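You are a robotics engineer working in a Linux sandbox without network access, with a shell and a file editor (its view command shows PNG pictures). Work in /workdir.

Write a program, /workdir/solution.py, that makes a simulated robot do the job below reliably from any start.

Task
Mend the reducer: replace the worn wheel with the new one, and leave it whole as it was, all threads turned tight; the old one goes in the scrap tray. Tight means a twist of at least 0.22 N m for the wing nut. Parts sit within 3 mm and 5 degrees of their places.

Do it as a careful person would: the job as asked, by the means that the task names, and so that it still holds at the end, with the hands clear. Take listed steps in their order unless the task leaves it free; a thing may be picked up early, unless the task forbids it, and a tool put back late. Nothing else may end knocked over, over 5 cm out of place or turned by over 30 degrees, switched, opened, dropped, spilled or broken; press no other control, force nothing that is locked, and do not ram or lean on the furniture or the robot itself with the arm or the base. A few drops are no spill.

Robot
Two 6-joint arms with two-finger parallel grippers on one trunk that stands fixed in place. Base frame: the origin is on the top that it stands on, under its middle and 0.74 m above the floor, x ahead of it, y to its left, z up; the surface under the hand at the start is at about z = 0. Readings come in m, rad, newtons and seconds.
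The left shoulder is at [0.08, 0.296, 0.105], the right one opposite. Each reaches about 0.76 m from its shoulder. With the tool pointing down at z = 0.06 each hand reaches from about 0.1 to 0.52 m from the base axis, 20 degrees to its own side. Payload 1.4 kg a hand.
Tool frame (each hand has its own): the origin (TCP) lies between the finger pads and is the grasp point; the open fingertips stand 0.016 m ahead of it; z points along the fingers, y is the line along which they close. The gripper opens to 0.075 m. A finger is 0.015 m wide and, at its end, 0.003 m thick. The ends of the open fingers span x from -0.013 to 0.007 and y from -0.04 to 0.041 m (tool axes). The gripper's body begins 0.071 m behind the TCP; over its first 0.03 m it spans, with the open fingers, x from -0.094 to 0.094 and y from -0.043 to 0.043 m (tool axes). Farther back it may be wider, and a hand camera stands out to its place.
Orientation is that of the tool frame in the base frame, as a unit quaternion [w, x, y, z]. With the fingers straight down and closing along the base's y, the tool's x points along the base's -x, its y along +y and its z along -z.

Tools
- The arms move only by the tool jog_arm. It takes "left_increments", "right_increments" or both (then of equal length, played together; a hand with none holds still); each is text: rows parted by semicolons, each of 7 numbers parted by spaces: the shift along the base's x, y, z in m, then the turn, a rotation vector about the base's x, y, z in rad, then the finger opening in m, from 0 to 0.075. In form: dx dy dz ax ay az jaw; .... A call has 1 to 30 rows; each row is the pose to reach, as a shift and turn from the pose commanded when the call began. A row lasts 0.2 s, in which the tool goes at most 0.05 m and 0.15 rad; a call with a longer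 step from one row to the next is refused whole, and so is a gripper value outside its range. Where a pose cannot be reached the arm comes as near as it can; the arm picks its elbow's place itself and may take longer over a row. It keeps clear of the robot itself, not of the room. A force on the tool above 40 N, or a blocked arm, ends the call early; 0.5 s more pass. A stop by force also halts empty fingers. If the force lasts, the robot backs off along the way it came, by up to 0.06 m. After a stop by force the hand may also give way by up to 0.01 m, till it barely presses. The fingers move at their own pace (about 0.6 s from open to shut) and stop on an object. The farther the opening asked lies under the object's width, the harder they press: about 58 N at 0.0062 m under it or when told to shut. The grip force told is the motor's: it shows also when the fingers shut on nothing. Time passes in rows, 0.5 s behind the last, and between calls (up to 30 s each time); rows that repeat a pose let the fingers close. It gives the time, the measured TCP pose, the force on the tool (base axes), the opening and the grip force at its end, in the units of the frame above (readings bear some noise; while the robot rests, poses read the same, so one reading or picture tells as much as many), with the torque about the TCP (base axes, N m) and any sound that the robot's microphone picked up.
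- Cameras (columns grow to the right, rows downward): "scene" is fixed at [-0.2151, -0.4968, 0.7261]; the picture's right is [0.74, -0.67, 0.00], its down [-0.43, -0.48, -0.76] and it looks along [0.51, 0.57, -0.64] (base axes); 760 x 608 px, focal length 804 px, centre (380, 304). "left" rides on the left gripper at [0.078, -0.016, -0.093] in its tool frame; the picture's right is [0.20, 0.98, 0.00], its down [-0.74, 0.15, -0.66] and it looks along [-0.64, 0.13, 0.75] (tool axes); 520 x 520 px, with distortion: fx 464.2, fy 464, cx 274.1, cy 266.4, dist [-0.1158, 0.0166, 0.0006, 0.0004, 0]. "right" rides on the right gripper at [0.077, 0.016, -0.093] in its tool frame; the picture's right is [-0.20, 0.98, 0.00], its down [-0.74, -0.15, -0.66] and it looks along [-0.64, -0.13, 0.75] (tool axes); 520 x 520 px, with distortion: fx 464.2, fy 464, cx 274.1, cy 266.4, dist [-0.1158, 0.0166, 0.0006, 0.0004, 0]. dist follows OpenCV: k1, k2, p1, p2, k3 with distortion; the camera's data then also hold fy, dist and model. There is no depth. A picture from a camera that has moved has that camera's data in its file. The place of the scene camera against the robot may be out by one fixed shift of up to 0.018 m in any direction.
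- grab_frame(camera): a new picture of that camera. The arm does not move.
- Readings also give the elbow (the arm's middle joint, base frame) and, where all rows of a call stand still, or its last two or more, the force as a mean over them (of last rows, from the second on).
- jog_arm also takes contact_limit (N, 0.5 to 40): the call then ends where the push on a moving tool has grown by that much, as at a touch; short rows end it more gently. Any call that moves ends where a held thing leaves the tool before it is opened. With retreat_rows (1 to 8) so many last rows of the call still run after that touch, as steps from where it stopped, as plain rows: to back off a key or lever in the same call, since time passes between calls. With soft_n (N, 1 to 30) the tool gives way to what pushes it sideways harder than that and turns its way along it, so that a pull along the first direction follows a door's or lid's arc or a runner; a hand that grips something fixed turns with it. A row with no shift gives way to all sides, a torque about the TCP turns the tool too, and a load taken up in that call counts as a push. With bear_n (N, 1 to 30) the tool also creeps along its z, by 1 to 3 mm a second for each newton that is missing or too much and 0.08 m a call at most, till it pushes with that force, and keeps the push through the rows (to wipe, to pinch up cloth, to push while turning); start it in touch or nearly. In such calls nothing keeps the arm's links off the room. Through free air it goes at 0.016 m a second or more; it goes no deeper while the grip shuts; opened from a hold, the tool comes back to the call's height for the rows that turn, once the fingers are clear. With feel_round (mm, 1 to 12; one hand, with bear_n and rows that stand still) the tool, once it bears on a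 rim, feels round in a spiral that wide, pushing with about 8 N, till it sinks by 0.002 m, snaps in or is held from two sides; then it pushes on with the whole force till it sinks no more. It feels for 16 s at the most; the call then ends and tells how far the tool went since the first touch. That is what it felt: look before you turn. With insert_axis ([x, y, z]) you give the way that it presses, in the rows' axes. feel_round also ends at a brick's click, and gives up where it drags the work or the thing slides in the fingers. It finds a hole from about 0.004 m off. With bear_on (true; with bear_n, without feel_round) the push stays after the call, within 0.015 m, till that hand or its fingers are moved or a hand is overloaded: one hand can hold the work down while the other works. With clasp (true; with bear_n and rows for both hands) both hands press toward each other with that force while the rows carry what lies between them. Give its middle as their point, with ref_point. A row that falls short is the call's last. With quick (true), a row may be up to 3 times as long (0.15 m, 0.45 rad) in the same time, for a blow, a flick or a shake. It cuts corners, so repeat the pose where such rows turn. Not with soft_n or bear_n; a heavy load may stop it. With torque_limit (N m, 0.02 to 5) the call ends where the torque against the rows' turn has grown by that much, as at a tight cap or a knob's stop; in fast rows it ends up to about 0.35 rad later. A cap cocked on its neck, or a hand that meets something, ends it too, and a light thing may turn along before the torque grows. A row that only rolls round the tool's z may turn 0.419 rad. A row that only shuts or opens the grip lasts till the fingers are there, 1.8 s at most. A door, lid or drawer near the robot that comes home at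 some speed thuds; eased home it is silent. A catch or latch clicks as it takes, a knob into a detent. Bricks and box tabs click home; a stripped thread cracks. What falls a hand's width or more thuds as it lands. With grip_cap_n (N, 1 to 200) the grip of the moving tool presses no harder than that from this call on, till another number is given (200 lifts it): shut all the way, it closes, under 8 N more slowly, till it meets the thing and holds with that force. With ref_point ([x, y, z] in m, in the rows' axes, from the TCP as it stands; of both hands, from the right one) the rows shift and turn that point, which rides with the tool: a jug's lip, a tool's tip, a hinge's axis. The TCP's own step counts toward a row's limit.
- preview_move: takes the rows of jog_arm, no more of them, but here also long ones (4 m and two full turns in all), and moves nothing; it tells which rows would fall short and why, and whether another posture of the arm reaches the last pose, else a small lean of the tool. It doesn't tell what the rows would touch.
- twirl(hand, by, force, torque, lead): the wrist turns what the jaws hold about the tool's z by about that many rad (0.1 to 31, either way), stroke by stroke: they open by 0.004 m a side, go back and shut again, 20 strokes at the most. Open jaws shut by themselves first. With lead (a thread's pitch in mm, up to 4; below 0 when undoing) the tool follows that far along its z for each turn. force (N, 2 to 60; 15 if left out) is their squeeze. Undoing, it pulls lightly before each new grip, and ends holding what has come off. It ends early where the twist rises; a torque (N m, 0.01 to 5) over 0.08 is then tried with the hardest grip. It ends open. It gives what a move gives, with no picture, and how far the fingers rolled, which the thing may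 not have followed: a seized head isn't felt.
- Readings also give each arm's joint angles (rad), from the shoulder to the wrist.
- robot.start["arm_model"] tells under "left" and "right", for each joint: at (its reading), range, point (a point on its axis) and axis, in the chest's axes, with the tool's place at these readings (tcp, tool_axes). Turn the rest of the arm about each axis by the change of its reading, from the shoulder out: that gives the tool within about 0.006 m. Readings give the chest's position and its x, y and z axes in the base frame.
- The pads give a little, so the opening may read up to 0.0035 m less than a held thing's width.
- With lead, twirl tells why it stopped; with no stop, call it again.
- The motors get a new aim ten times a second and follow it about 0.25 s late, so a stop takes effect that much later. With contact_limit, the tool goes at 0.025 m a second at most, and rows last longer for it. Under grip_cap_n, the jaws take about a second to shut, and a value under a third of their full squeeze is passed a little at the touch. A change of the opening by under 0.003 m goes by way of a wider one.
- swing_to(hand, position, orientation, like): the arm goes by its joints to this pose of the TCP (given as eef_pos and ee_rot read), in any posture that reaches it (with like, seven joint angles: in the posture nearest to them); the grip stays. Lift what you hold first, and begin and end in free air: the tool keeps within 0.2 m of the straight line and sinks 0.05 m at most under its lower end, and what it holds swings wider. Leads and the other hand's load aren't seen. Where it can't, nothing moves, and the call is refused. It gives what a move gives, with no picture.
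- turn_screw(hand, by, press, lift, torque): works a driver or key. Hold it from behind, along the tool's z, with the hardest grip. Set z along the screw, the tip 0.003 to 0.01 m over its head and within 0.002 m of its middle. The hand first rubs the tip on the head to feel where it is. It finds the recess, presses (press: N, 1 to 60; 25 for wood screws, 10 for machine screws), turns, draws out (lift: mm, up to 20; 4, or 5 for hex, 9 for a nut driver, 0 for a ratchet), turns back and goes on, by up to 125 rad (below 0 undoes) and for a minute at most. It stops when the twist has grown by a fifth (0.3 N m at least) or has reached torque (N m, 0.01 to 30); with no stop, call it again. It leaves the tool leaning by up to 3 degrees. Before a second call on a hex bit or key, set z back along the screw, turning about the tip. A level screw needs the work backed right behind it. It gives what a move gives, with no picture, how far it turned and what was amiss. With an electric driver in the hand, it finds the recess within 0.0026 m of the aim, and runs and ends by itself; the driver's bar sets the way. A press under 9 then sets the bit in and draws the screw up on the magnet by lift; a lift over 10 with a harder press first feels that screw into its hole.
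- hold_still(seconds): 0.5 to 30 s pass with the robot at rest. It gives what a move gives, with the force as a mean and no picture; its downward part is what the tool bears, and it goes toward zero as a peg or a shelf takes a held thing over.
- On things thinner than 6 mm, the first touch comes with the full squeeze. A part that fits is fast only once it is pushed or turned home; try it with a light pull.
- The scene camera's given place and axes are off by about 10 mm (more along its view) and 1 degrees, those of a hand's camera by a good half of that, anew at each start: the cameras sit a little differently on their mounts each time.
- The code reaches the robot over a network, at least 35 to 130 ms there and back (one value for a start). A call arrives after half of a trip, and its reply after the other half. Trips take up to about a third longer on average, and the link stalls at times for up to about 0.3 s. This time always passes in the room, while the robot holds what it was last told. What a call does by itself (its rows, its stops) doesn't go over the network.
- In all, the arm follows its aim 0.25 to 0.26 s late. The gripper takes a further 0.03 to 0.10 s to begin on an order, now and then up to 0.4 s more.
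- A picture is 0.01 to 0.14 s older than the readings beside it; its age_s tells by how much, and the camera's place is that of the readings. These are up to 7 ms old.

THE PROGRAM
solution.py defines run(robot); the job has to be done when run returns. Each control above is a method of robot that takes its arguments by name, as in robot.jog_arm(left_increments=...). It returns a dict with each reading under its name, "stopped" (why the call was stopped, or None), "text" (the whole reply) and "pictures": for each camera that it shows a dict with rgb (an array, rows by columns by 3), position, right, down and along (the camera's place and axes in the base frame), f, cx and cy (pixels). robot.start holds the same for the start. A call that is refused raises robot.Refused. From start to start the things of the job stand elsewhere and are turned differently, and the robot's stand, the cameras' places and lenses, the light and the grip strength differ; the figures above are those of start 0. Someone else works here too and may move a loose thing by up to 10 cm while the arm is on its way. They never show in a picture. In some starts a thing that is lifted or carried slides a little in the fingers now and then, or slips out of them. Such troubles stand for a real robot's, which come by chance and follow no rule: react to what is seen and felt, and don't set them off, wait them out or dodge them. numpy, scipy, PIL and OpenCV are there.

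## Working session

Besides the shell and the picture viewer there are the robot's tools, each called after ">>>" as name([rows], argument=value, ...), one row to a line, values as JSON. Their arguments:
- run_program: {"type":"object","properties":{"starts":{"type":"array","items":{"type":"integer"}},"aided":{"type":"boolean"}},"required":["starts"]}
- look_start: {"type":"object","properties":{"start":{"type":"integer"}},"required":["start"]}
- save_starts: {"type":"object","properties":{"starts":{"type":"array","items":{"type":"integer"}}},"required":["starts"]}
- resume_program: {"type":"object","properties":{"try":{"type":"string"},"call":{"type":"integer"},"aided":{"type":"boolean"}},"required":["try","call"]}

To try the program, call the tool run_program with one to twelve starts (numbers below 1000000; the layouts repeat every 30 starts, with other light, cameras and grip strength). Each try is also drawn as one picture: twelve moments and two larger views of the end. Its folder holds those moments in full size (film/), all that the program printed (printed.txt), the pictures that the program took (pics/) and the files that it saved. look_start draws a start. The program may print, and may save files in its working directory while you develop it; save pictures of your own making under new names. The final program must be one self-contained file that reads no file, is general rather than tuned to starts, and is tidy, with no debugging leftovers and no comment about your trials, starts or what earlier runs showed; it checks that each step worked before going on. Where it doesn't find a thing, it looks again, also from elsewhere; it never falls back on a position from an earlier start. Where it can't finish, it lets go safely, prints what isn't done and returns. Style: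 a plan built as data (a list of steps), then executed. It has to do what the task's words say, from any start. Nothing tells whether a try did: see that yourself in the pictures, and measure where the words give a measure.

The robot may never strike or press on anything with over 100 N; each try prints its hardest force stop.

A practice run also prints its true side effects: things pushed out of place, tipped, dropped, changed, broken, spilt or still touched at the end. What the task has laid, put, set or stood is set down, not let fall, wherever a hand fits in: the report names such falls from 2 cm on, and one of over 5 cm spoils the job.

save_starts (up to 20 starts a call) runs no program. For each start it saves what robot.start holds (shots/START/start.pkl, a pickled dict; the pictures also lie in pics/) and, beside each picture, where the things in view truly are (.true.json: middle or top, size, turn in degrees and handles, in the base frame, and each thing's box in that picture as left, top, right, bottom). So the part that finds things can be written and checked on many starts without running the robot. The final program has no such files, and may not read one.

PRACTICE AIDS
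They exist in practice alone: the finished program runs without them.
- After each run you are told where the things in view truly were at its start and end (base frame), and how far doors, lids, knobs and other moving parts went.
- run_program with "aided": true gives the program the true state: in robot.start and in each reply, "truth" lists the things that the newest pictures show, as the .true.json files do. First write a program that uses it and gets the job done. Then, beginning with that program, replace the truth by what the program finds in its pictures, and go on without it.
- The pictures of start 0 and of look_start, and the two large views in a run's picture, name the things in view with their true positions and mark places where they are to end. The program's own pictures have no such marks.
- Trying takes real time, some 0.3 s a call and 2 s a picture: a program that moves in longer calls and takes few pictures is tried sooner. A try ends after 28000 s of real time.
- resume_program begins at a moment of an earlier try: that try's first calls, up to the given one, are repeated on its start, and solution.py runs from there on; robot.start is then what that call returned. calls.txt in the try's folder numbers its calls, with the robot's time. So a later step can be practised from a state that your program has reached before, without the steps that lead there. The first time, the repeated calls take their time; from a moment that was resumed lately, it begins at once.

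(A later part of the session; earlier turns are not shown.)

```bash
cd /workdir && ls && ls src dev runs && wc -l src/* dev/*.py && cat mk.sh && cat src/a_geometry.py src/b_vision.py
```

```text
dev
layouts.txt
mk.sh
pics
runs
shots
solution.py
src
start0
dev:
bundle.py
cams.pkl
e1.py
fing.pkl
fing0.py
fing1.py
fric.py
fric2.py
fric3.py
harness.py
hous1.py
kin.py
kin1.py
kin2.py
lib.py
mounts.pkl
pnp0.py

runs:
003_start0
004_start15
004_start23
004_start8
005_start15
005_start21
006_start15
007_start15

src:
a_geometry.py
b_vision.py
c_shapes.py
d_chain.py
e_arm.py
  106 src/a_geometry.py
  229 src/b_vision.py
   40 src/c_shapes.py
   43 src/d_chain.py
  203 src/e_arm.py
   42 dev/bundle.py
   18 dev/e1.py
   22 dev/fing0.py
   44 dev/fing1.py
   17 dev/fric.py
   13 dev/fric2.py
   20 dev/fric3.py
   54 dev/harness.py
   43 dev/hous1.py
   43 dev/kin.py
   25 dev/kin1.py
   26 dev/kin2.py
   38 dev/lib.py
   30 dev/pnp0.py
 1056 total
#!/bin/bash
cd /workdir; cat src/*.py dev/harness.py "$@" > solution.py
"""Change the worn wheel of a worm reducer.

Lengths are in millimetres and angles in radians; metres appear only in the
calls to the robot.  A pose is a 4 x 4 matrix.
"""
import itertools

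import cv2
import numpy as np
from scipy.optimize import least_squares
from scipy.spatial import ConvexHull
from scipy.spatial.transform import Rotation


# ---------------------------------------------------------------- geometry

DEG = np.pi / 180
UP = np.array([0.0, 0.0, 1.0])
DOWN = np.diag([-1.0, 1.0, -1.0])


class Trouble(Exception):
    """A step did not work."""


def rot(vector):
    return cv2.Rodrigues(np.asarray(vector, float))[0]


def rotvec(R):
    return Rotation.from_matrix(R).as_rotvec()


def rz(angle):
    return rot([0, 0, angle])


def pose(p=(0, 0, 0), R=np.eye(3)):
    T = np.eye(4)
    T[:3, :3], T[:3, 3] = R, p
    return T


def upright(x, y, z=0.0, yaw=0.0):
    return pose([x, y, z], rz(yaw))


def inv(T):
    return pose(-T[:3, :3].T @ T[:3, 3], T[:3, :3].T)


def apply(T, points):
    return np.asarray(points, float) @ T[:3, :3].T + T[:3, 3]


def gap(A, B):
    """The shift and the turn, in outer axes, that bring pose B to pose A."""
    return np.r_[A[:3, 3] - B[:3, 3], rotvec(A[:3, :3] @ B[:3, :3].T)]


def nudged(T, step):
    """Pose T after a shift and a turn about its own origin, in outer axes."""
    return pose(T[:3, 3] + step[:3], rot(step[3:]) @ T[:3, :3])


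def raised(T, height):
    return pose(T[:3, 3] + height * UP, T[:3, :3])


def yaw_of(T):
    return np.arctan2(-T[0, 1], T[1, 1])


def lean_of(T):
    return np.arccos(np.clip(T[2, 2], -1, 1))


def wrap(angle, period=2 * np.pi):
    return (angle + period / 2) % period - period / 2


def norm(vectors):
    return np.linalg.norm(vectors, axis=-1)


def unit(vectors):
    return vectors / np.maximum(norm(vectors), 1e-9)[..., None]


def ring(radius, z, at=(0, 0), count=24):
    """Points of a level circle, counterclockwise."""
    a = np.arange(count) * 2 * np.pi / count
    return np.c_[at[0] + radius * np.cos(a), at[1] + radius * np.sin(a), np.full(count, z)]


def rounded_square(half, radius, z):
    """Points of a level square with round corners, counterclockwise."""
    a = np.linspace(0, np.pi / 2, 6)
    corner = np.c_[half - radius + radius * np.cos(a), half - radius + radius * np.sin(a), np.full(6, z)]
    return np.vstack([corner @ rz(k * np.pi / 2).T for k in range(4)])


def box(xs, ys, zs):
    return np.array(list(itertools.product(xs, ys, zs)), float)


# ---------------------------------------------------------------- pictures

class Shot:
    """One picture with its lens.  `camera` is the best guess of where it was taken."""

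    def __init__(self, picture):
        self.rgb = cv2.GaussianBlur(np.asarray(picture["rgb"], np.float32), (0, 0), 0.7)
        self.K = np.array([[picture["f"], 0, picture["cx"]],
                           [0, picture.get("fy", picture["f"]), picture["cy"]], [0, 0, 1]], float)
        self.dist = np.array(picture.get("dist", np.zeros(5)), float)
        axes = np.c_[picture["right"], picture["down"], picture["along"]]
        self.camera = self.told = pose(1000 * np.array(picture["position"]),
                                       Rotation.from_matrix(axes).as_matrix())
        self.clear = np.ones(self.rgb.shape[:2], np.uint8)

    def project(self, points):
        """Pixels of points that are given in the camera's axes."""
        depth = np.maximum(points[..., 2], 1.0)
        x, y = np.clip(points[..., 0] / depth, -2, 2), np.clip(points[..., 1] / depth, -2, 2)
        k1, k2, p1, p2, k3 = self.dist
        r = x * x + y * y
        scale = 1 + r * (k1 + r * (k2 + r * k3))
        u = x * scale + 2 * p1 * x * y + p2 * (r + 2 * x * x)
        v = y * scale + 2 * p2 * x * y + p1 * (r + 2 * y * y)
        return np.stack([self.K[0, 0] * u + self.K[0, 2], self.K[1, 1] * v + self.K[1, 2]], -1)

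    def pixels(self, points):
        return self.project(apply(inv(self.camera), points))

    def on_level(self, pixels, z):
        """Where the rays through these pixels meet the level plane at height z."""
        flat = cv2.undistortPoints(np.asarray(pixels, float).reshape(-1, 1, 2), self.K, self.dist)
        rays = np.c_[flat[:, 0], np.ones(len(flat))] @ self.camera[:3, :3].T
        eye = self.camera[:3, 3]
        return eye + rays * ((z - eye[2]) / np.minimum(rays[:, 2], -1e-3))[:, None]

    def shows(self, pixels):
        """Which pixels lie in the picture and are not covered by the hand."""
        rows, columns = self.clear.shape
        u, v = np.round(pixels[..., 0]).astype(int), np.round(pixels[..., 1]).astype(int)
        inside = (u > 3) & (u < columns - 4) & (v > 3) & (v < rows - 4)
        return inside & (self.clear[np.clip(v, 0, rows - 1), np.clip(u, 0, columns - 1)] > 0)

    def cover(self, points, margin):
        """Mark what a convex body (camera's axes) hides, and so many pixels round it."""
        hull = cv2.convexHull(np.round(self.project(points)).astype(np.int32))
        cv2.fillConvexPoly(self.clear, hull, 0)
        cv2.polylines(self.clear, [hull], True, 0, 2 * margin + 1)


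def sample(image, pixels):
    grid = np.asarray(pixels, np.float32)
    return cv2.remap(image, grid.reshape(-1, grid.shape[-2], 2), None, cv2.INTER_LINEAR,
                     borderMode=cv2.BORDER_REPLICATE).reshape(grid.shape[:-1] + image.shape[2:])


class Shape:
    """The edges of a part that show in a picture, and the convex bodies that hide them."""

    def __init__(self):
        self.edges = np.zeros((0, 10))      # point, direction, side it is seen from, tag
        self.flanks = []
        self.bodies = []
        self.walls = []
        self.tag = 0

    def line(self, points, step=2.0, closed=False, seen_from=None):
        """Add a chain of edges.  seen_from: a direction, or +1 or -1 for the
        outside or inside of a level loop that runs counterclockwise."""
        points = np.asarray(points, float)
        for a, b in zip(points, np.roll(points, -1, 0) if closed else points[1:]):
            count = max(1, round(norm(b - a) / step))
            along = unit(b - a)
            side = np.zeros(3) if seen_from is None else seen_from
            if np.isscalar(side):
                side = side * np.cross(along, UP)
            middles = a + np.outer((np.arange(count) + 0.5) / count, b - a)
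            self.edges = np.vstack([self.edges, np.c_[middles, np.tile(np.r_[along, side, self.tag], (count, 1))]])
        self.tag += 1
        return self

    def circle(self, radius, z, at=(0, 0), count=24, seen_from=None):
        return self.line(ring(radius / np.cos(np.pi / count), z, at, count), 99, True, seen_from)

    def flank(self, radius, low, high, at=(0, 0), step=2.0):
        """Add the two sides of an upright cylinder."""
        self.flanks.append((radius, np.arange(low, high + 0.01, step), np.array(at, float), self.tag))
        self.tag += 1
        return self

    def body(self, *point_sets):
        points = np.vstack(point_sets)
        self.bodies.append(points)
        self.walls.append(np.unique(ConvexHull(points).equations.round(5), axis=0))
        return self

    def post(self, radius, low, high, at=(0, 0)):
        return self.body(ring(radius, low, at), ring(radius, high, at))

    def hides(self, points, eye):
        """Which points have one of the bodies between themselves and the eye."""
        hidden = np.zeros(len(points), bool)
        for walls in self.walls:
            height = points @ walls[:, :3].T + walls[:, 3] + 0.25
            rate = (eye - points) @ walls[:, :3].T
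            reach = -height / np.where(np.abs(rate) < 1e-9, 1e-9, rate)
            enter = np.where(rate < 0, reach, 0).max(1, initial=0)
            hidden |= enter < np.where(rate >= 0, reach, 1).min(1, initial=1)
        return hidden

    def outline(self, eye):
        """Points and directions of the edges that can be seen from the eye."""
        rows = [self.edges[np.sum((eye - self.edges[:, :3]) * self.edges[:, 6:9], 1) >= 0]]
        for radius, heights, at, tag in self.flanks:
            away = eye[:2] - at
            if norm(away) > 2 * radius:
                for side in (-1, 1):
                    a = np.arctan2(away[1], away[0]) + side * np.arccos(radius / norm(away))
                    x, y = at + radius * np.array([np.cos(a), np.sin(a)])
                    rows.append([[x, y, z, 0, 0, 1, 0, 0, 0, tag] for z in heights])
        rows = np.vstack(rows)
        return rows[~self.hides(rows[:, :3], eye)]


def traced(shot, shape, T, others=()):
    """Visible edge points of a shape at pose T (camera's axes), their pixels and normals.
    others: (shape, pose in the camera's axes) of things that may hide it."""
    rows = shape.outline(inv(T)[:3, 3])
    seen = apply(T, rows[:, :3])
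    pixels = shot.project(seen)
    keep = shot.shows(pixels) & (seen[:, 2] > 10)
    for other, place in others:
        keep &= ~other.hides(apply(inv(place), seen), inv(place)[:3, 3])
    rows, pixels = rows[keep], pixels[keep]
    along = unit(shot.project(apply(T, rows[:, :3] + 0.1 * rows[:, 3:6])) - pixels)
    return rows, pixels, np.c_[-along[:, 1], along[:, 0]]


def nearest_edges(shot, pixels, normals, reach):
    """Offset along each normal to the likeliest colour edge, and a weight for its strength."""
    offsets = np.arange(-reach - 1.5, reach + 1.6, 0.5)
    colours = sample(shot.rgb, pixels[:, None] + offsets[:, None] * normals[:, None])
    slope = norm(colours[:, 4:] - colours[:, :-4]) / 2
    light = (colours[:, 3:-3].mean(2) + 40) / 120
    before, middle, after = slope[:, :-2], slope[:, 1:-1], slope[:, 2:]
    strength = np.where((middle >= before) & (middle > after), np.maximum(middle / light - 2.0, 0), 0)
    strength = strength / (strength + 8)
    places = offsets[3:-3] + 0.25 * (after - before) / np.maximum(2 * middle - before - after, 1e-3)
    best = np.argmax(strength * np.exp(-(offsets[3:-3] / reach) ** 2), 1)
    index = np.arange(len(pixels))
    return np.clip(places[index, best], -reach, reach), strength[index, best]


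class Fit:
    """Parameters that lay the edges of shapes on the edges in pictures.

    sights(x) lists (shot, shape, pose in that camera's axes, hiding things).
    The parameters start at zero, with the standard deviations `spread`.
    """

    def __init__(self, sights, spread, reaches=(8, 5, 3, 2, 2), start=None):
        spread = np.asarray(spread, float)
        x = np.zeros(len(spread)) if start is None else np.asarray(start) / spread
        self.score = self.count = 0
        self.information = np.zeros((len(x), len(x)))
        self.detail = []
        for reach in reaches:
            moved = [sights((x + 1e-3 * e) * spread) for e in np.eye(len(x))]
            found = []
            self.detail = []
            for k, (shot, shape, T, others) in enumerate(sights(x * spread)):
                rows, pixels, normals = traced(shot, shape, T, others)
                if len(rows):
                    rates = [np.sum((shot.project(apply(m[k][2], rows[:, :3])) - pixels) * normals, 1) / 1e-3
                             for m in moved]
                    found.append(np.c_[(*nearest_edges(shot, pixels, normals, reach), *rates)])
                    self.detail.append((shot, rows, pixels, normals, found[-1][:, 0], found[-1][:, 1]))
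            if not found:
                self.score = self.count = 0
                break
            found = np.vstack(found)
            offset, strength, J = found[:, 0], found[:, 1], found[:, 2:]
            step = np.zeros(len(x))
            for width in (1.0, 0.7, 0.5, 0.4, 0.4):
                weight = strength / (1 + ((offset - J @ step) / (width * reach)) ** 2) ** 2
                H = J.T @ (J * weight[:, None]) * 2 / reach
                step = np.linalg.solve(H + np.eye(len(x)), J.T @ (weight * offset) * 2 / reach - x)
            x = x + step
            self.count = len(offset)
            self.score = np.mean(np.minimum(2 * strength, 1) * np.exp(-((offset - J @ step) / 1.2) ** 2))
            self.information = H / np.outer(spread, spread)
        self.x = x * spread
        self.doubt = np.sqrt(np.diag(np.linalg.inv(self.information + np.diag(spread ** -2.0))))


def slide(shot, pixel_sets, reach):
    """Slide outlines (pixels, normals) over the picture, by up to `reach` pixels.
    Gives (score, index of the outline, shift) for each, the best first."""
    if not hasattr(shot, "responses"):
        small = cv2.resize(shot.rgb, None, fx=0.5, fy=0.5, interpolation=cv2.INTER_AREA)
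        dx, dy = (cv2.Sobel(small, cv2.CV_32F, *order) / 8 for order in ((1, 0), (0, 1)))
        light = (small.mean(2) + 40) / 120
        whole = np.sum(dx * dx + dy * dy, 2)
        strength = whole / (whole + (9 * light) ** 2) * shot.clear[::2, ::2][:len(small), :small.shape[1]]
        shot.responses = []
        for a in np.arange(12) * np.pi / 12:
            share = np.sum((dx * np.cos(a) + dy * np.sin(a)) ** 2, 2) / (whole + 1e-6)
            spread = cv2.dilate((strength * share ** 6).astype(np.float32), np.ones((2, 2)))
            shot.responses.append(cv2.GaussianBlur(spread, (0, 0), 0.9))
    half, results = int(reach / 2), []
    padded = [np.pad(r, half + 1) for r in shot.responses]
    most = max(len(pixels) for pixels, _ in pixel_sets)
    for index, (pixels, normals) in enumerate(pixel_sets):
        total = np.zeros((2 * half + 1, 2 * half + 1), np.float32)
        bins = np.round(np.arctan2(normals[:, 1], normals[:, 0]) * 12 / np.pi).astype(int) % 12
        for (u, v), b in zip(np.round(pixels / 2 + 0.25).astype(int) + 1, bins):
            total += padded[b][v:v + 2 * half + 1, u:u + 2 * half + 1]
        v, u = np.unravel_index(np.argmax(total), total.shape)
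        results.append((total[v, u] / max(len(pixels), 0.7 * most, 1), index, 2.0 * np.array([u - half, v - half])))
    return sorted(results, key=lambda result: -result[0])


def swung(shot, T, centre, shift):
    """Pose T (camera's axes) turned about the camera so that `centre` moves by `shift` pixels."""
    before = apply(T, centre)
    flat = cv2.undistortPoints((shot.project(before) + shift).reshape(1, 1, 2), shot.K, shot.dist)
    return pose(R=rot(np.cross(unit(before), unit(np.r_[flat[0, 0], 1])))) @ T
```

```bash
cd /workdir && cat src/c_shapes.py src/d_chain.py src/e_arm.py
```

```text
# ---------------------------------------------------------------- the hand and the parts

TIP = 14.5              # the fingertips, ahead of the TCP


def finger_shape(jaw):
    """Both fingers in the tool's axes."""
    shape = Shape()
    for side in (-1, 1):
        def placed(points):
            return (np.array(points, float) + [0, jaw / 2, 0]) * [1, side, 1]
        shape.line(placed([(5.72, 2.95, 13.4), (5.78, 7.59, -12.7), (5.97, 20.9, -45)]), 1.7)
        shape.line(placed([(5.72, 0.6, 14.4), (5.72, 2.2, 14.4)]), 0.4)
        shape.line(placed([(4.7, 0.08, 14.6), (-5.5, 0.08, 14.6)]), 1, seen_from=[0, -side, 0])
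        shape.line(placed([(-5.5, 0.08, 14.6), (-18.6, 0.11, 0), (-54.85, 2.6, -40)]), 3, seen_from=[0, -side, 0])
        knee = box((-30, 5.8), (0, 7.6), [-12.7])
        shape.body(placed(box((-5.5, 5.7), (0, 3), [TIP])), placed(knee))
        shape.body(placed(knee), placed(box((-70, 6), (2, 27), [-58])))
    return shape


STUDS = [(-40, 40), (40, -40)]
DOWELS = [(-40, -40), (40, 40)]


def closed_shape():
    s = Shape()
    s.line(rounded_square(51.95, 11, 58), 3, True)
    for at in DOWELS:
        s.circle(2, 57.25, at, 12)
    s.circle(12.9, 74.2, count=32).circle(9.45, 74.2).circle(19, 73.2, seen_from=1).circle(18.85, 58, seen_from=1)
    s.circle(5.9, 90.3, seen_from=1).circle(7.5, 88.7, seen_from=-1)
    s.line([(-52.3, -22.2, 10.15), (-52.3, 22.2, 10.15), (-52.3, 22.2, 42.8), (-52.3, -22.2, 42.8)], 3, True, [-1, 0, -0.2])
    s.post(7.5, 58, 88.7).post(19, 58, 73).body(rounded_square(51.5, 10, 0), rounded_square(51.5, 10, 56))
    s.body(box((17, 66), (-76, -50), (0, 48)))
    for at in STUDS:
        s.post(7, 58, 69, at)
    return s


# ---------------------------------------------------------------- the arms

JOINTS = [0, 1, 3, 4, 5, 6]


class Chain:
    """The kinematics of one arm, as the robot tells them."""

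    def __init__(self, start, side):
        model = start["arm_model"][side]
        chest = np.array(start["chest position"])
        self.at = np.array(model["at"])[JOINTS]
        self.range = np.array(model["range"])[JOINTS]
        self.points = 1000 * (np.array(model["point"])[JOINTS] + chest)
        self.axes = unit(np.array(model["axis"])[JOINTS])
        axes = Rotation.from_matrix(np.transpose(model["tool_axes"])).as_matrix()
        self.tool = pose(1000 * (model["tcp"] + chest), axes)

    def forward(self, q):
        """The tool's pose, and a point and the direction of each joint's axis."""
        T, points, axes = np.eye(4), [], []
        for point, axis, angle in zip(self.points, self.axes, q - self.at):
            points.append(apply(T, point))
            axes.append(T[:3, :3] @ axis)
            R = rot(axis * angle)
            T = T @ pose(point - R @ point, R)
        return T @ self.tool, np.array(points), np.array(axes)

    def solve(self, T, q):
        """Joint angles near q that bring the tool to T, or None."""
        q = np.array(q, float)
        scale = np.r_[np.full(3, 0.003), np.ones(3)]
        for _ in range(25):
            tool, points, axes = self.forward(q)
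            error = gap(T, tool) * scale
            if np.abs(error).max() < 1e-5:
                return q
            J = (np.c_[np.cross(axes, tool[:3, 3] - points), axes] * scale).T
            step = np.linalg.solve(J.T @ J + 1e-5 * np.eye(6), J.T @ error)
            q += step / max(1, np.abs(step).max() / 0.5)
        return None


FRICTION = 1e-3 * np.array([5.5, 10, 10, 6.5, 7, 6.5])      # how far each joint trails its aim
PLAY = DEG * np.array([0.15, 0.04, 0.02, 0.04, 0.03, 0.04])   # how far each link trails its motor
PLAY_SPREAD = DEG * np.array([0.12, 0.07, 0.07, 0.1, 0.1, 0.1])
ERROR_SPREAD = np.r_[DEG * np.array([1, 0.7, 1, 3, 3, 4]), 20, 20, 5, DEG * np.array([0.6, 1.2, 3]), PLAY_SPREAD]


class Arm:
    """One arm.  It learns from pictures where its tool truly is: `errors` holds the offsets
    of its joints, the shift and turn of its foot, and the present play of its joints."""

    def __init__(self, robot, side):
        self.robot, self.side = robot, side
        self.chain = Chain(robot.start, side)
        self.foot = self.chain.points[0, :2]
        self.errors = np.zeros(18)
        self.doubt = np.diag(ERROR_SPREAD ** 2)
        self.q = self.chain.at
        self.note(robot.start)
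        self.mount = inv(self.read) @ Shot(robot.start["pictures"][side]).told
        self.aim, self.jaw = self.read, self.width
        self.droop, self.learning = np.zeros(6), 0.6

    def note(self, reply):
        """Take in the readings of a reply."""
        def reading(name):
            return np.array(reply[f"{self.side}_{name}"], float)
        self.reply = reply
        self.read = pose(1000 * reading("eef_pos"), Rotation.from_quat(np.roll(reading("ee_rot"), -1)).as_matrix())
        self.width, self.squeeze = 1000 * float(reading("grip_width")), float(reading("grasp_force"))
        self.force, self.moment = reading("force"), reading("moment")
        told = reading("joint angles")[JOINTS]
        q = self.chain.solve(self.read, told)
        q = told if q is None else q
        self.moved, self.q = q - self.q, q
        kept = np.r_[np.ones(12), 0.95 * np.exp(-np.abs(self.moved) / 0.015)]
        self.errors = kept * self.errors - np.r_[np.zeros(12), (1 - kept[12:]) * PLAY * np.tanh(self.moved / 0.004)]
        drift = np.r_[np.full(6, (0.03 * DEG) ** 2 * norm(self.moved[:5])), np.zeros(6)]
        self.doubt = self.doubt * np.outer(kept, kept) + np.diag(np.r_[drift, (1 - kept[12:] ** 2) * PLAY_SPREAD ** 2])

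    def tool_at(self, q, errors):
        foot = upright(*self.foot)
        return nudged(foot, errors[6:12]) @ inv(foot) @ self.chain.forward(q + errors[:6] + errors[12:])[0]

    @property
    def tool(self):
        return self.tool_at(self.q, self.errors)

    def joints_for(self, T, margin=0.02):
        """The readings at which the tool is truly at T, or None if it is out of reach."""
        foot = upright(*self.foot)
        target = foot @ inv(nudged(foot, self.errors[6:12])) @ T
        away = target[:2, 3] - self.foot
        bearing = np.arctan2(away[1], away[0])
        first, last = self.chain.axes[0, 2], self.chain.axes[5, 2]
        guess = [first * bearing, 0.2, 1.7, 1.2, 1.57, last * wrap(yaw_of(target) - bearing)]
        q = self.chain.solve(target, guess)
        if q is None:
            return None
        q = q - self.errors[:6] - self.errors[12:]
        inside = np.all(q > self.chain.range[:, 0] + margin) and np.all(q < self.chain.range[:, 1] - margin)
        return q if inside else None

    def send(self, aims, **options):
        """Play a list of commanded poses."""
        rows = [np.r_[gap(aim, self.aim) * [1e-3, 1e-3, 1e-3, 1, 1, 1], self.jaw / 1000] for aim in aims]
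        text = "; ".join(" ".join(f"{value:.6f}" for value in row) for row in rows)
        self.note(self.robot.jog_arm(**{f"{self.side}_increments": text}, **options))
        if self.reply["stopped"] or "out of reach" in self.reply["text"] or "bear_n" in options:
            self.lose_aim()
        else:
            self.aim = aims[-1]
        return self.reply

    def lose_aim(self):
        self.aim, self.learning = self.chain.forward(self.q + self.droop)[0], 0.7

    def drive(self, path, pace=35.0, free=True, **options):
        """Follow joint waypoints, aiming past each by what friction holds back."""
        start = self.chain.solve(self.aim, self.q)
        aims, q, wind = [self.q if start is None else start], self.q, None
        wind = aims[0] - q - self.droop
        for goal in path:
            wind = wind + (FRICTION * np.sign(goal - q) - wind) * (1 - np.exp(-np.abs(goal - q) / 0.004))
            end = np.clip(goal + self.droop + wind, self.chain.range[:, 0] + 0.013, self.chain.range[:, 1] - 0.013)
            begin, q = aims[-1], goal
            way = [self.chain.forward(begin + share * (end - begin))[0] for share in np.linspace(0, 1, 9)]
            steps = np.array([gap(b, a) for a, b in zip(way, way[1:])])
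            count = int(np.ceil(8 * max(norm(steps[:, :3]).max() / pace, norm(steps[:, 3:]).max() / 0.14, 0.01)))
            aims += [begin + (end - begin) * (k + 1) / count for k in range(count)]
        poses = [self.chain.forward(aim)[0] for aim in aims[1:]]
        before = path[-2] if len(path) > 1 else self.q
        for k in range(0, len(poses), 30):
            if self.send(poses[k:k + 30], **options)["stopped"]:
                return False
        if free and self.aim is poses[-1]:
            moved = self.q - before
            sure = 1 - np.exp(-(moved / 0.01) ** 2)
            self.droop += self.learning * sure * (aims[-1] - self.q - FRICTION * np.sign(moved) - self.droop)
            self.learning = max(0.2, self.learning * (1 - 0.35 * sure[1:3].mean()))
        return True

    def go(self, *poses, within=None, tries=8, **options):
        """Take the tool through these true poses; with `within`, correct it till it is that near the last."""
        path = [self.joints_for(T) for T in poses]
        if any(q is None for q in path):
            raise Trouble(f"the {self.side} arm cannot reach a pose")
        if not self.drive(path, **options):
            raise Trouble(f"the {self.side} arm was stopped: {self.reply['stopped']}")
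        for attempt in range(tries if within else 0):
            if self.miss(poses[-1]) < within * (1 + 0.1 * attempt):
                break
            self.go(poses[-1], **options)

    def miss(self, T):
        error = gap(T, self.tool)
        return max(norm(error[:2]), 0.6 * abs(error[2]), 50 * norm(error[3:]))

    def grip(self, jaw, force=200):
        self.jaw = jaw
        self.send([self.aim], grip_cap_n=force)

    def roll(self, angle, step=0.4, **options):
        """Turn the hand about its own axis, counterclockwise from above."""
        count = int(np.ceil(abs(angle) / step))
        rows = [np.r_[0, 0, 0, -self.aim[:3, 2] * angle * (k + 1) / count, self.jaw / 1000] for k in range(count)]
        text = "; ".join(" ".join(f"{value:.6f}" for value in row) for row in rows)
        self.note(self.robot.jog_arm(**{f"{self.side}_increments": text}, **options))
        self.aim = self.aim @ upright(0, 0, 0, -angle)
        if self.reply["stopped"] or "out of reach" in self.reply["text"] or "bear_n" in options:
            self.lose_aim()

    def snap(self):
        """A picture from the hand's camera, with the fingers marked."""
        shot = Shot(self.robot.grab_frame(camera=self.side)["pictures"][self.side])
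        shot.camera, shot.width = self.tool @ self.mount, self.width
        for body in finger_shape(self.width).bodies:
            shot.cover(apply(inv(self.mount), body), 3)
        shot.clear[465:] = 0
        return shot

    def find_mount(self):
        """Measure where the camera sits on the hand, from the fingers at three openings."""
        views = []
        for jaw in (75, 30, 55):
            self.grip(jaw)
            shot = self.snap()
            shot.clear[:465] = 1
            views.append((shot, finger_shape(self.width)))
        (shot, shape), told = views[0], self.mount
        guesses = [raised(inv(told), depth) for depth in np.arange(-16, 17, 2.0)]
        fits = []
        for _, k, shift in slide(shot, [traced(shot, shape, T)[1:] for T in guesses], 64)[:3]:
            seen = nudged(guesses[k], np.r_[shift * guesses[k][2, 3] / shot.K[0, 0], 0, 0, 0, 0])
            fits.append(Fit(lambda x: [(s, fingers, inv(nudged(told, x)), ()) for s, fingers in views],
                            [5, 5, 5] + [0.3 * DEG] * 3, (12, 8, 5, 3, 2, 2), gap(inv(seen), told)))
        best = max(fits, key=lambda fit: fit.score)
        trace("mount", best, best.x[:3])
        if best.score > 0.6:
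            self.mount = nudged(told, best.x)
        return best.score > 0.6

    def sight(self, shot, shape, T, others=(), search=0):
        """Correct the arm's errors by a picture of a shape that is known to stand at T."""
        def seen(errors):
            return inv(self.tool_at(self.q, errors) @ self.mount) @ T
        centre = pose([0, 0, 55])
        expected = seen(self.errors) @ centre
        J = np.transpose([gap(inv(expected) @ seen(self.errors + 1e-5 * e) @ centre, np.eye(4)) / 1e-5
                          for e in np.eye(18)])
        floor = np.diag(np.r_[0.08, 0.08, 0.15, np.full(3, 0.08 * DEG)] ** 2)
        root = np.linalg.cholesky(4 * J @ self.doubt @ J.T + 9 * floor)

        def sights(x):
            return [(shot, shape, expected @ nudged(np.eye(4), root @ x) @ inv(centre), others)]
        if search:
            guesses = [raised(seen(self.errors), depth) @ upright(0, 0, 0, turn * DEG)
                       for turn in range(-12, 13, 3) for depth in (-14, 0, 14)]
            starts = [gap(inv(expected) @ swung(shot, guesses[k], centre[:3, 3], shift) @ centre, np.eye(4))
                      for _, k, shift in slide(shot, [traced(shot, shape, G, others)[1:] for G in guesses], search)[:3]]
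            fit = max((Fit(sights, np.ones(6), (12, 8, 6, 4, 3, 2, 2), np.linalg.solve(root, start))
                       for start in starts), key=lambda fit: fit.score)
        else:
            fit = Fit(sights, np.ones(6))
        good = fit.score > 0.55 and fit.count > 25
        trace("sight", fit, (root @ fit.x) * [1, 1, 1, 57, 57, 57])
        if good:
            noise = root @ np.linalg.inv(fit.information / 2 + 1e-3 * np.eye(6)) @ root.T + floor
            gain = self.doubt @ J.T @ np.linalg.inv(J @ self.doubt @ J.T + noise)
            measured, prior = expected @ nudged(np.eye(4), root @ fit.x), self.errors
            for _ in range(4):
                left = gap(inv(seen(self.errors) @ centre) @ measured, np.eye(4))
                self.errors = prior + gain @ (left + J @ (self.errors - prior))
            self.doubt = (np.eye(18) - gain @ J) @ self.doubt
            self.doubt = (self.doubt + self.doubt.T) / 2
            shot.camera = self.tool @ self.mount
        return good


def hand_pose(x, y, z, yaw, lean=0.0):
    """The tool pointing down, its camera looking along `yaw`; with `lean`, the fingers tip that way."""
    return pose([x, y, z], rz(yaw) @ rot([0, -lean, 0]) @ DOWN)
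```

```bash
cd /workdir && cat dev/harness.py dev/lib.py dev/e1.py dev/bundle.py
```

```text
import pickle, os, time, traceback
np.set_printoptions(precision=2,suppress=True,linewidth=200)
class Rec:
    def __init__(s,robot,n=0): s.r=robot; s.start=robot.start; s.Refused=robot.Refused; s.n=n; s.truth=robot.start.get('truth')
    def __getattr__(s,name):
        if name.startswith('__'): raise AttributeError(name)
        def f(**kw):
            try: r=getattr(s.r,name)(**kw)
            finally: s.n+=1
            if 'truth' in r: s.truth=r['truth']
            x=[l for l in r['text'].split('\n') if not l.startswith(('t:','left_','right_','chest','taken')) and 'joints allow' not in l]
            if x or r['stopped']: print(f'  [{s.n}] {name}:',' / '.join(x)[:400])
            return r
        return f
REC=[None]; K=[0]
def trace(name,fit=None,*a):
    n=REC[0].n
    if isinstance(fit,Fit):
        print(f'[{n}]',name,'score %.2f n %d'%(fit.score,fit.count),*a)
        if fit.detail:
            shot=fit.detail[-1][0]; im=cv2.resize((255*(shot.rgb/255)**0.75).astype('uint8'),None,fx=2,fy=2,interpolation=cv2.INTER_CUBIC)
            for s,rows,px,nm,off,st in fit.detail:
                if s is shot:
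                    for p,o,w in zip(px,off,st): cv2.circle(im,(int((p[0]*2+.5)*16),int((p[1]*2+.5)*16)),20,(0,255,0) if abs(o)<1 and w>0.15 else (255,0,0),-1,cv2.LINE_AA,4)
            K[0]+=1; cv2.imwrite(f'fit_{n:04d}_{K[0]%100:02d}_{name.split()[0]}.jpg',im[...,::-1],[cv2.IMWRITE_JPEG_QUALITY,85])
    else: print(f'[{n}]',name,*([] if fit is None else [fit]),*a)
_snap=Arm.snap
def snap(s,*a,**k):
    shot=_snap(s,*a,**k); shot.n=REC[0].n; shot.mount=s.mount; shot.truth=REC[0].truth; shot.q=s.q; shot.side=s.side; SHOTS.append(shot); flush(3); return shot
Arm.snap=snap; SHOTS=[]
_init=Shot.__init__
def init(s,p): _init(s,p); s.picture=p
Shot.__init__=init
def flush(keep=0):
    while len(SHOTS)>keep:
        s=SHOTS.pop(0); d={k:v for k,v in s.__dict__.items() if k not in('rgb','responses','clear','picture')}
        d['picture']={**s.picture,'rgb':cv2.imencode('.png',np.asarray(s.picture['rgb']))[1]}; d['clear']=cv2.imencode('.png',s.clear)[1]
        with open('shots.pkl','ab') as f: pickle.dump(d,f)
def truth(name): return [t for t in REC[0].truth if t['name']==name and 'centre' in t]
def tr(name): return [(np.array(t['centre'])*1000,t['yaw'],t['tilt']) for t in truth(name)]
def state(a): T=a.tool; return '%s yaw %.1f w %.1f sq %.0f F %s M %s t %.0f'%(T[:3,3],yaw_of(T)/DEG,a.width,a.squeeze,a.force,a.moment,a.reply['t'])
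class P(pickle.Pickler):
    def persistent_id(s,o): return 'robot' if isinstance(o,Rec) else ('cls',o.__name__) if isinstance(o,type) and globals().get(o.__name__) is o and o.__module__==__name__ else None
class U(pickle.Unpickler):
    def persistent_load(s,i): return REC[0] if i=='robot' else globals()[i[1]]
def save(obj,label=''):
    with open(f'ck_{REC[0].n}.pkl','wb') as f: P(f).dump(obj)
    print(f'== checkpoint {REC[0].n}',label)
def load(run,n): REC[0].n=n; return U(open(f'/workdir/runs/{run}/ck_{n}.pkl','rb')).load()
def run(robot):
    REC[0]=Rec(robot)
    try: main(REC[0])
    except Exception: print(traceback.format_exc())
    finally: flush()
import glob,pickle,sys,os
for _f in sorted(glob.glob('/workdir/src/*.py')): exec(compile(open(_f).read(),_f,'exec'))
from PIL import Image
np.set_printoptions(precision=2,suppress=True,linewidth=200)
def overlay(details,crop=None,scale=2,size=None):
    shot=details[0][0]
    if crop is None:
        P=np.vstack([d[2] for d in details]); c=(P.min(0)+P.max(0))/2; h=(P.max(0)-P.min(0)).max()/2+15; crop=(c[0]-h,c[1]-h,2*h)
    if size: scale=size/crop[2]
    n=int(round(crop[2]*scale))
    M=np.array([[scale,0,-crop[0]*scale],[0,scale,-crop[1]*scale]],float)
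    im=cv2.warpAffine((255*(shot.rgb/255)**0.75).astype('uint8'),M,(n,n),flags=cv2.INTER_CUBIC)
    for _,rows,px,nm,off,st in details:
        for p,o,s in zip(px,off,st):
            q=(p-crop[:2])*scale
            cv2.circle(im,(int(q[0]*16),int(q[1]*16)),20,(0,255,0) if abs(o)<1 and s>0.15 else (255,0,0),-1,cv2.LINE_AA,4)
    return im
def sheet(ims,cols,name='pics/a.png'):
    h,w=ims[0].shape[:2]; W=Image.new('RGB',(cols*w,h*((len(ims)+cols-1)//cols)))
    for i,m in enumerate(ims): W.paste(Image.fromarray(np.asarray(m,'uint8')),((i%cols)*w,(i//cols)*h))
    W.save(name)
def rpose(r,h):
    w,x,y,z=r[h+'_ee_rot']
    return pose(1000*np.array(r[h+'_eef_pos']),Rotation.from_quat([x,y,z,w]).as_matrix())
def trace(*a): pass
def shots(run,only=None):
    out={}
    with open(f'/workdir/runs/{run}/shots.pkl','rb') as f:
        while True:
            try: d=pickle.load(f)
            except EOFError: return out
            if only is not None and d['n'] not in only: continue
            d['picture']['rgb']=cv2.imdecode(d['picture']['rgb'],-1); d['clear']=cv2.imdecode(d['clear'],-1)
            s=Shot(d['picture']); s.__dict__.update(d); out[d['n']]=s
def bright(s,crop=None,size=None):
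    im=(255*(s.picture['rgb']/255)**0.75).astype('uint8')
    if crop: im=im[crop[1]:crop[1]+crop[2],crop[0]:crop[0]+crop[2]]
    return cv2.resize(im,(size,size),interpolation=cv2.INTER_CUBIC) if size else im
def main(robot):
    a=Arm(robot,'left'); c=tr('keyed shaft')[0][0]; H=upright(c[0],c[1]); CL=closed_shape()
    a.go(hand_pose(c[0]-30,c[1]+30,140,-0.6)); a.find_mount()
    for dx,dy,z,yaw in [(-30,30,140,-0.6),(-20,-30,120,0.9),(-70,0,110,0),(0,70,115,-1.57),(40,30,125,-2.3)]:
        a.go(hand_pose(c[0]+dx,c[1]+dy,z,yaw)); a.sight(a.snap(),CL,H,search=80 if z==140 else 24)
    print(a.errors[:6]/DEG,a.errors[6:9],a.errors[9:]/DEG)
    x,y=c[:2]+STUDS[0]
    a.go(hand_pose(x,y,105,0),within=0.7); a.sight(a.snap(),CL,H); print(state(a))
    save((a,H))
    a.go(hand_pose(x,y,96,0),within=0.5); a.sight(a.snap(),CL,H); print(state(a))
    a.go(hand_pose(x,y,79,0),within=0.5); a.sight(a.snap(),CL,H); print(state(a))
    save((a,H))
    a.grip(0); print(state(a)); a.sight(a.snap(),CL,H); print(tr('wing nut'))
    a.roll(1.0,0.2); print(state(a)); a.sight(a.snap(),CL,H); print(tr('wing nut'))
    for k in range(4):
        a.grip(50); a.roll(-np.pi); print(state(a)); a.grip(0,25); print(state(a)); a.roll(np.pi); print(state(a)); a.sight(a.snap(),CL,H); print(tr('wing nut'))
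    save((a,H))
    r=robot.twirl(hand='left',by=-6.28,force=20,lead=-1); a.note(r); print(state(a)); a.sight(a.snap(),CL,H); print(tr('wing nut'))
from scipy.spatial import cKDTree
import copy
def raw(shape,eye):
    s=copy.copy(shape); s.walls=[]; s.edges=s.edges.copy(); s.edges[:,6:9]=0
    return s.outline(eye)
def bundle(groups,build,par,prior,iters=4,reaches=(3,2,2),show=True):
    """groups: list of dict(sights=lambda x,mk: [...(shot,key,T,others)], spread, x). build(par,key)->Shape"""
    names=list(prior); p0=dict(par)
    for it in range(iters):
        cache={}
        def mk(key,n=None):
            if (key,n) not in cache: cache[key,n]=build({**par,**({n:par[n]+1e-3} if n else {})},key)
            return cache[key,n]
        K=len(names); H=np.diag([prior[n]**-2. for n in names]); g=np.array([(p0[n]-par[n])*prior[n]**-2. for n in names])
        for G in groups:
            sg=lambda x:[(s,mk(k),T,o) for s,k,T,o in G['sights'](x)]
            f=Fit(sg,G['spread'],reaches,G['x']); G['x']=f.x; G['fit']=f; n=len(f.x)
            A=np.zeros((K+n,K+n)); b=np.zeros(K+n); A[K:,K:]=np.diag(np.array(G['spread'],float)**-2); b[K:]=-f.x*np.array(G['spread'],float)**-2
            mv=[G['sights'](f.x+1e-4*e) for e in np.eye(n)]
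            for i,(shot,key,T,o) in enumerate(G['sights'](f.x)):
                rows,px,nm=traced(shot,mk(key),T,o)
                if not len(rows): continue
                off,st=nearest_edges(shot,px,nm,reaches[-1]+1); eye=inv(T)[:3,3]
                r0=raw(mk(key),eye); idx=cKDTree(r0[:,:3]).query(rows[:,:3])[1]
                J=[]
                for nme in names:
                    r1=raw(mk(key,nme),eye)
                    J.append(np.sum((shot.project(apply(T,r1[idx,:3]))-px)*nm,1)/1e-3 if len(r1)==len(r0) else np.zeros(len(px)))
                J+=[np.sum((shot.project(apply(m[i][2],rows[:,:3]))-px)*nm,1)/1e-4 for m in mv]
                J=np.array(J).T; w=st/(1+(off/(0.5*reaches[-1]))**2)**2
                A+=J.T@(J*w[:,None]); b+=J.T@(w*off)
            S=A[:K,K:]@np.linalg.inv(A[K:,K:]); H+=A[:K,:K]-S@A[K:,:K]; g+=b[:K]-S@b[K:]
        d=np.linalg.solve(H,g)
        for nme,v in zip(names,d): par[nme]+=1.4*v
    if show:
        sd=np.sqrt(np.diag(np.linalg.inv(H)))
        print(' '.join('%s=%.2f(%.2f)'%(n,par[n],s) for n,s in zip(names,sd)),'score %.3f'%np.mean([G['fit'].score for G in groups]),'last step %.3f'%np.abs(d).max())
def tagstats(groups):
    D=np.vstack([np.c_[d[1][:,9],d[4],d[5]] for G in groups for d in G['fit'].detail])
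    for t in np.unique(D[:,0]):
        x=D[D[:,0]==t]; ok=x[:,2]>0.15
        print('tag %d n %d strength %.2f inl %.2f mean %.2f sd %.2f'%(t,len(x),x[:,2].mean(),np.mean(ok&(abs(x[:,1])<1)),x[ok,1].mean(),x[ok,1].std()))
```

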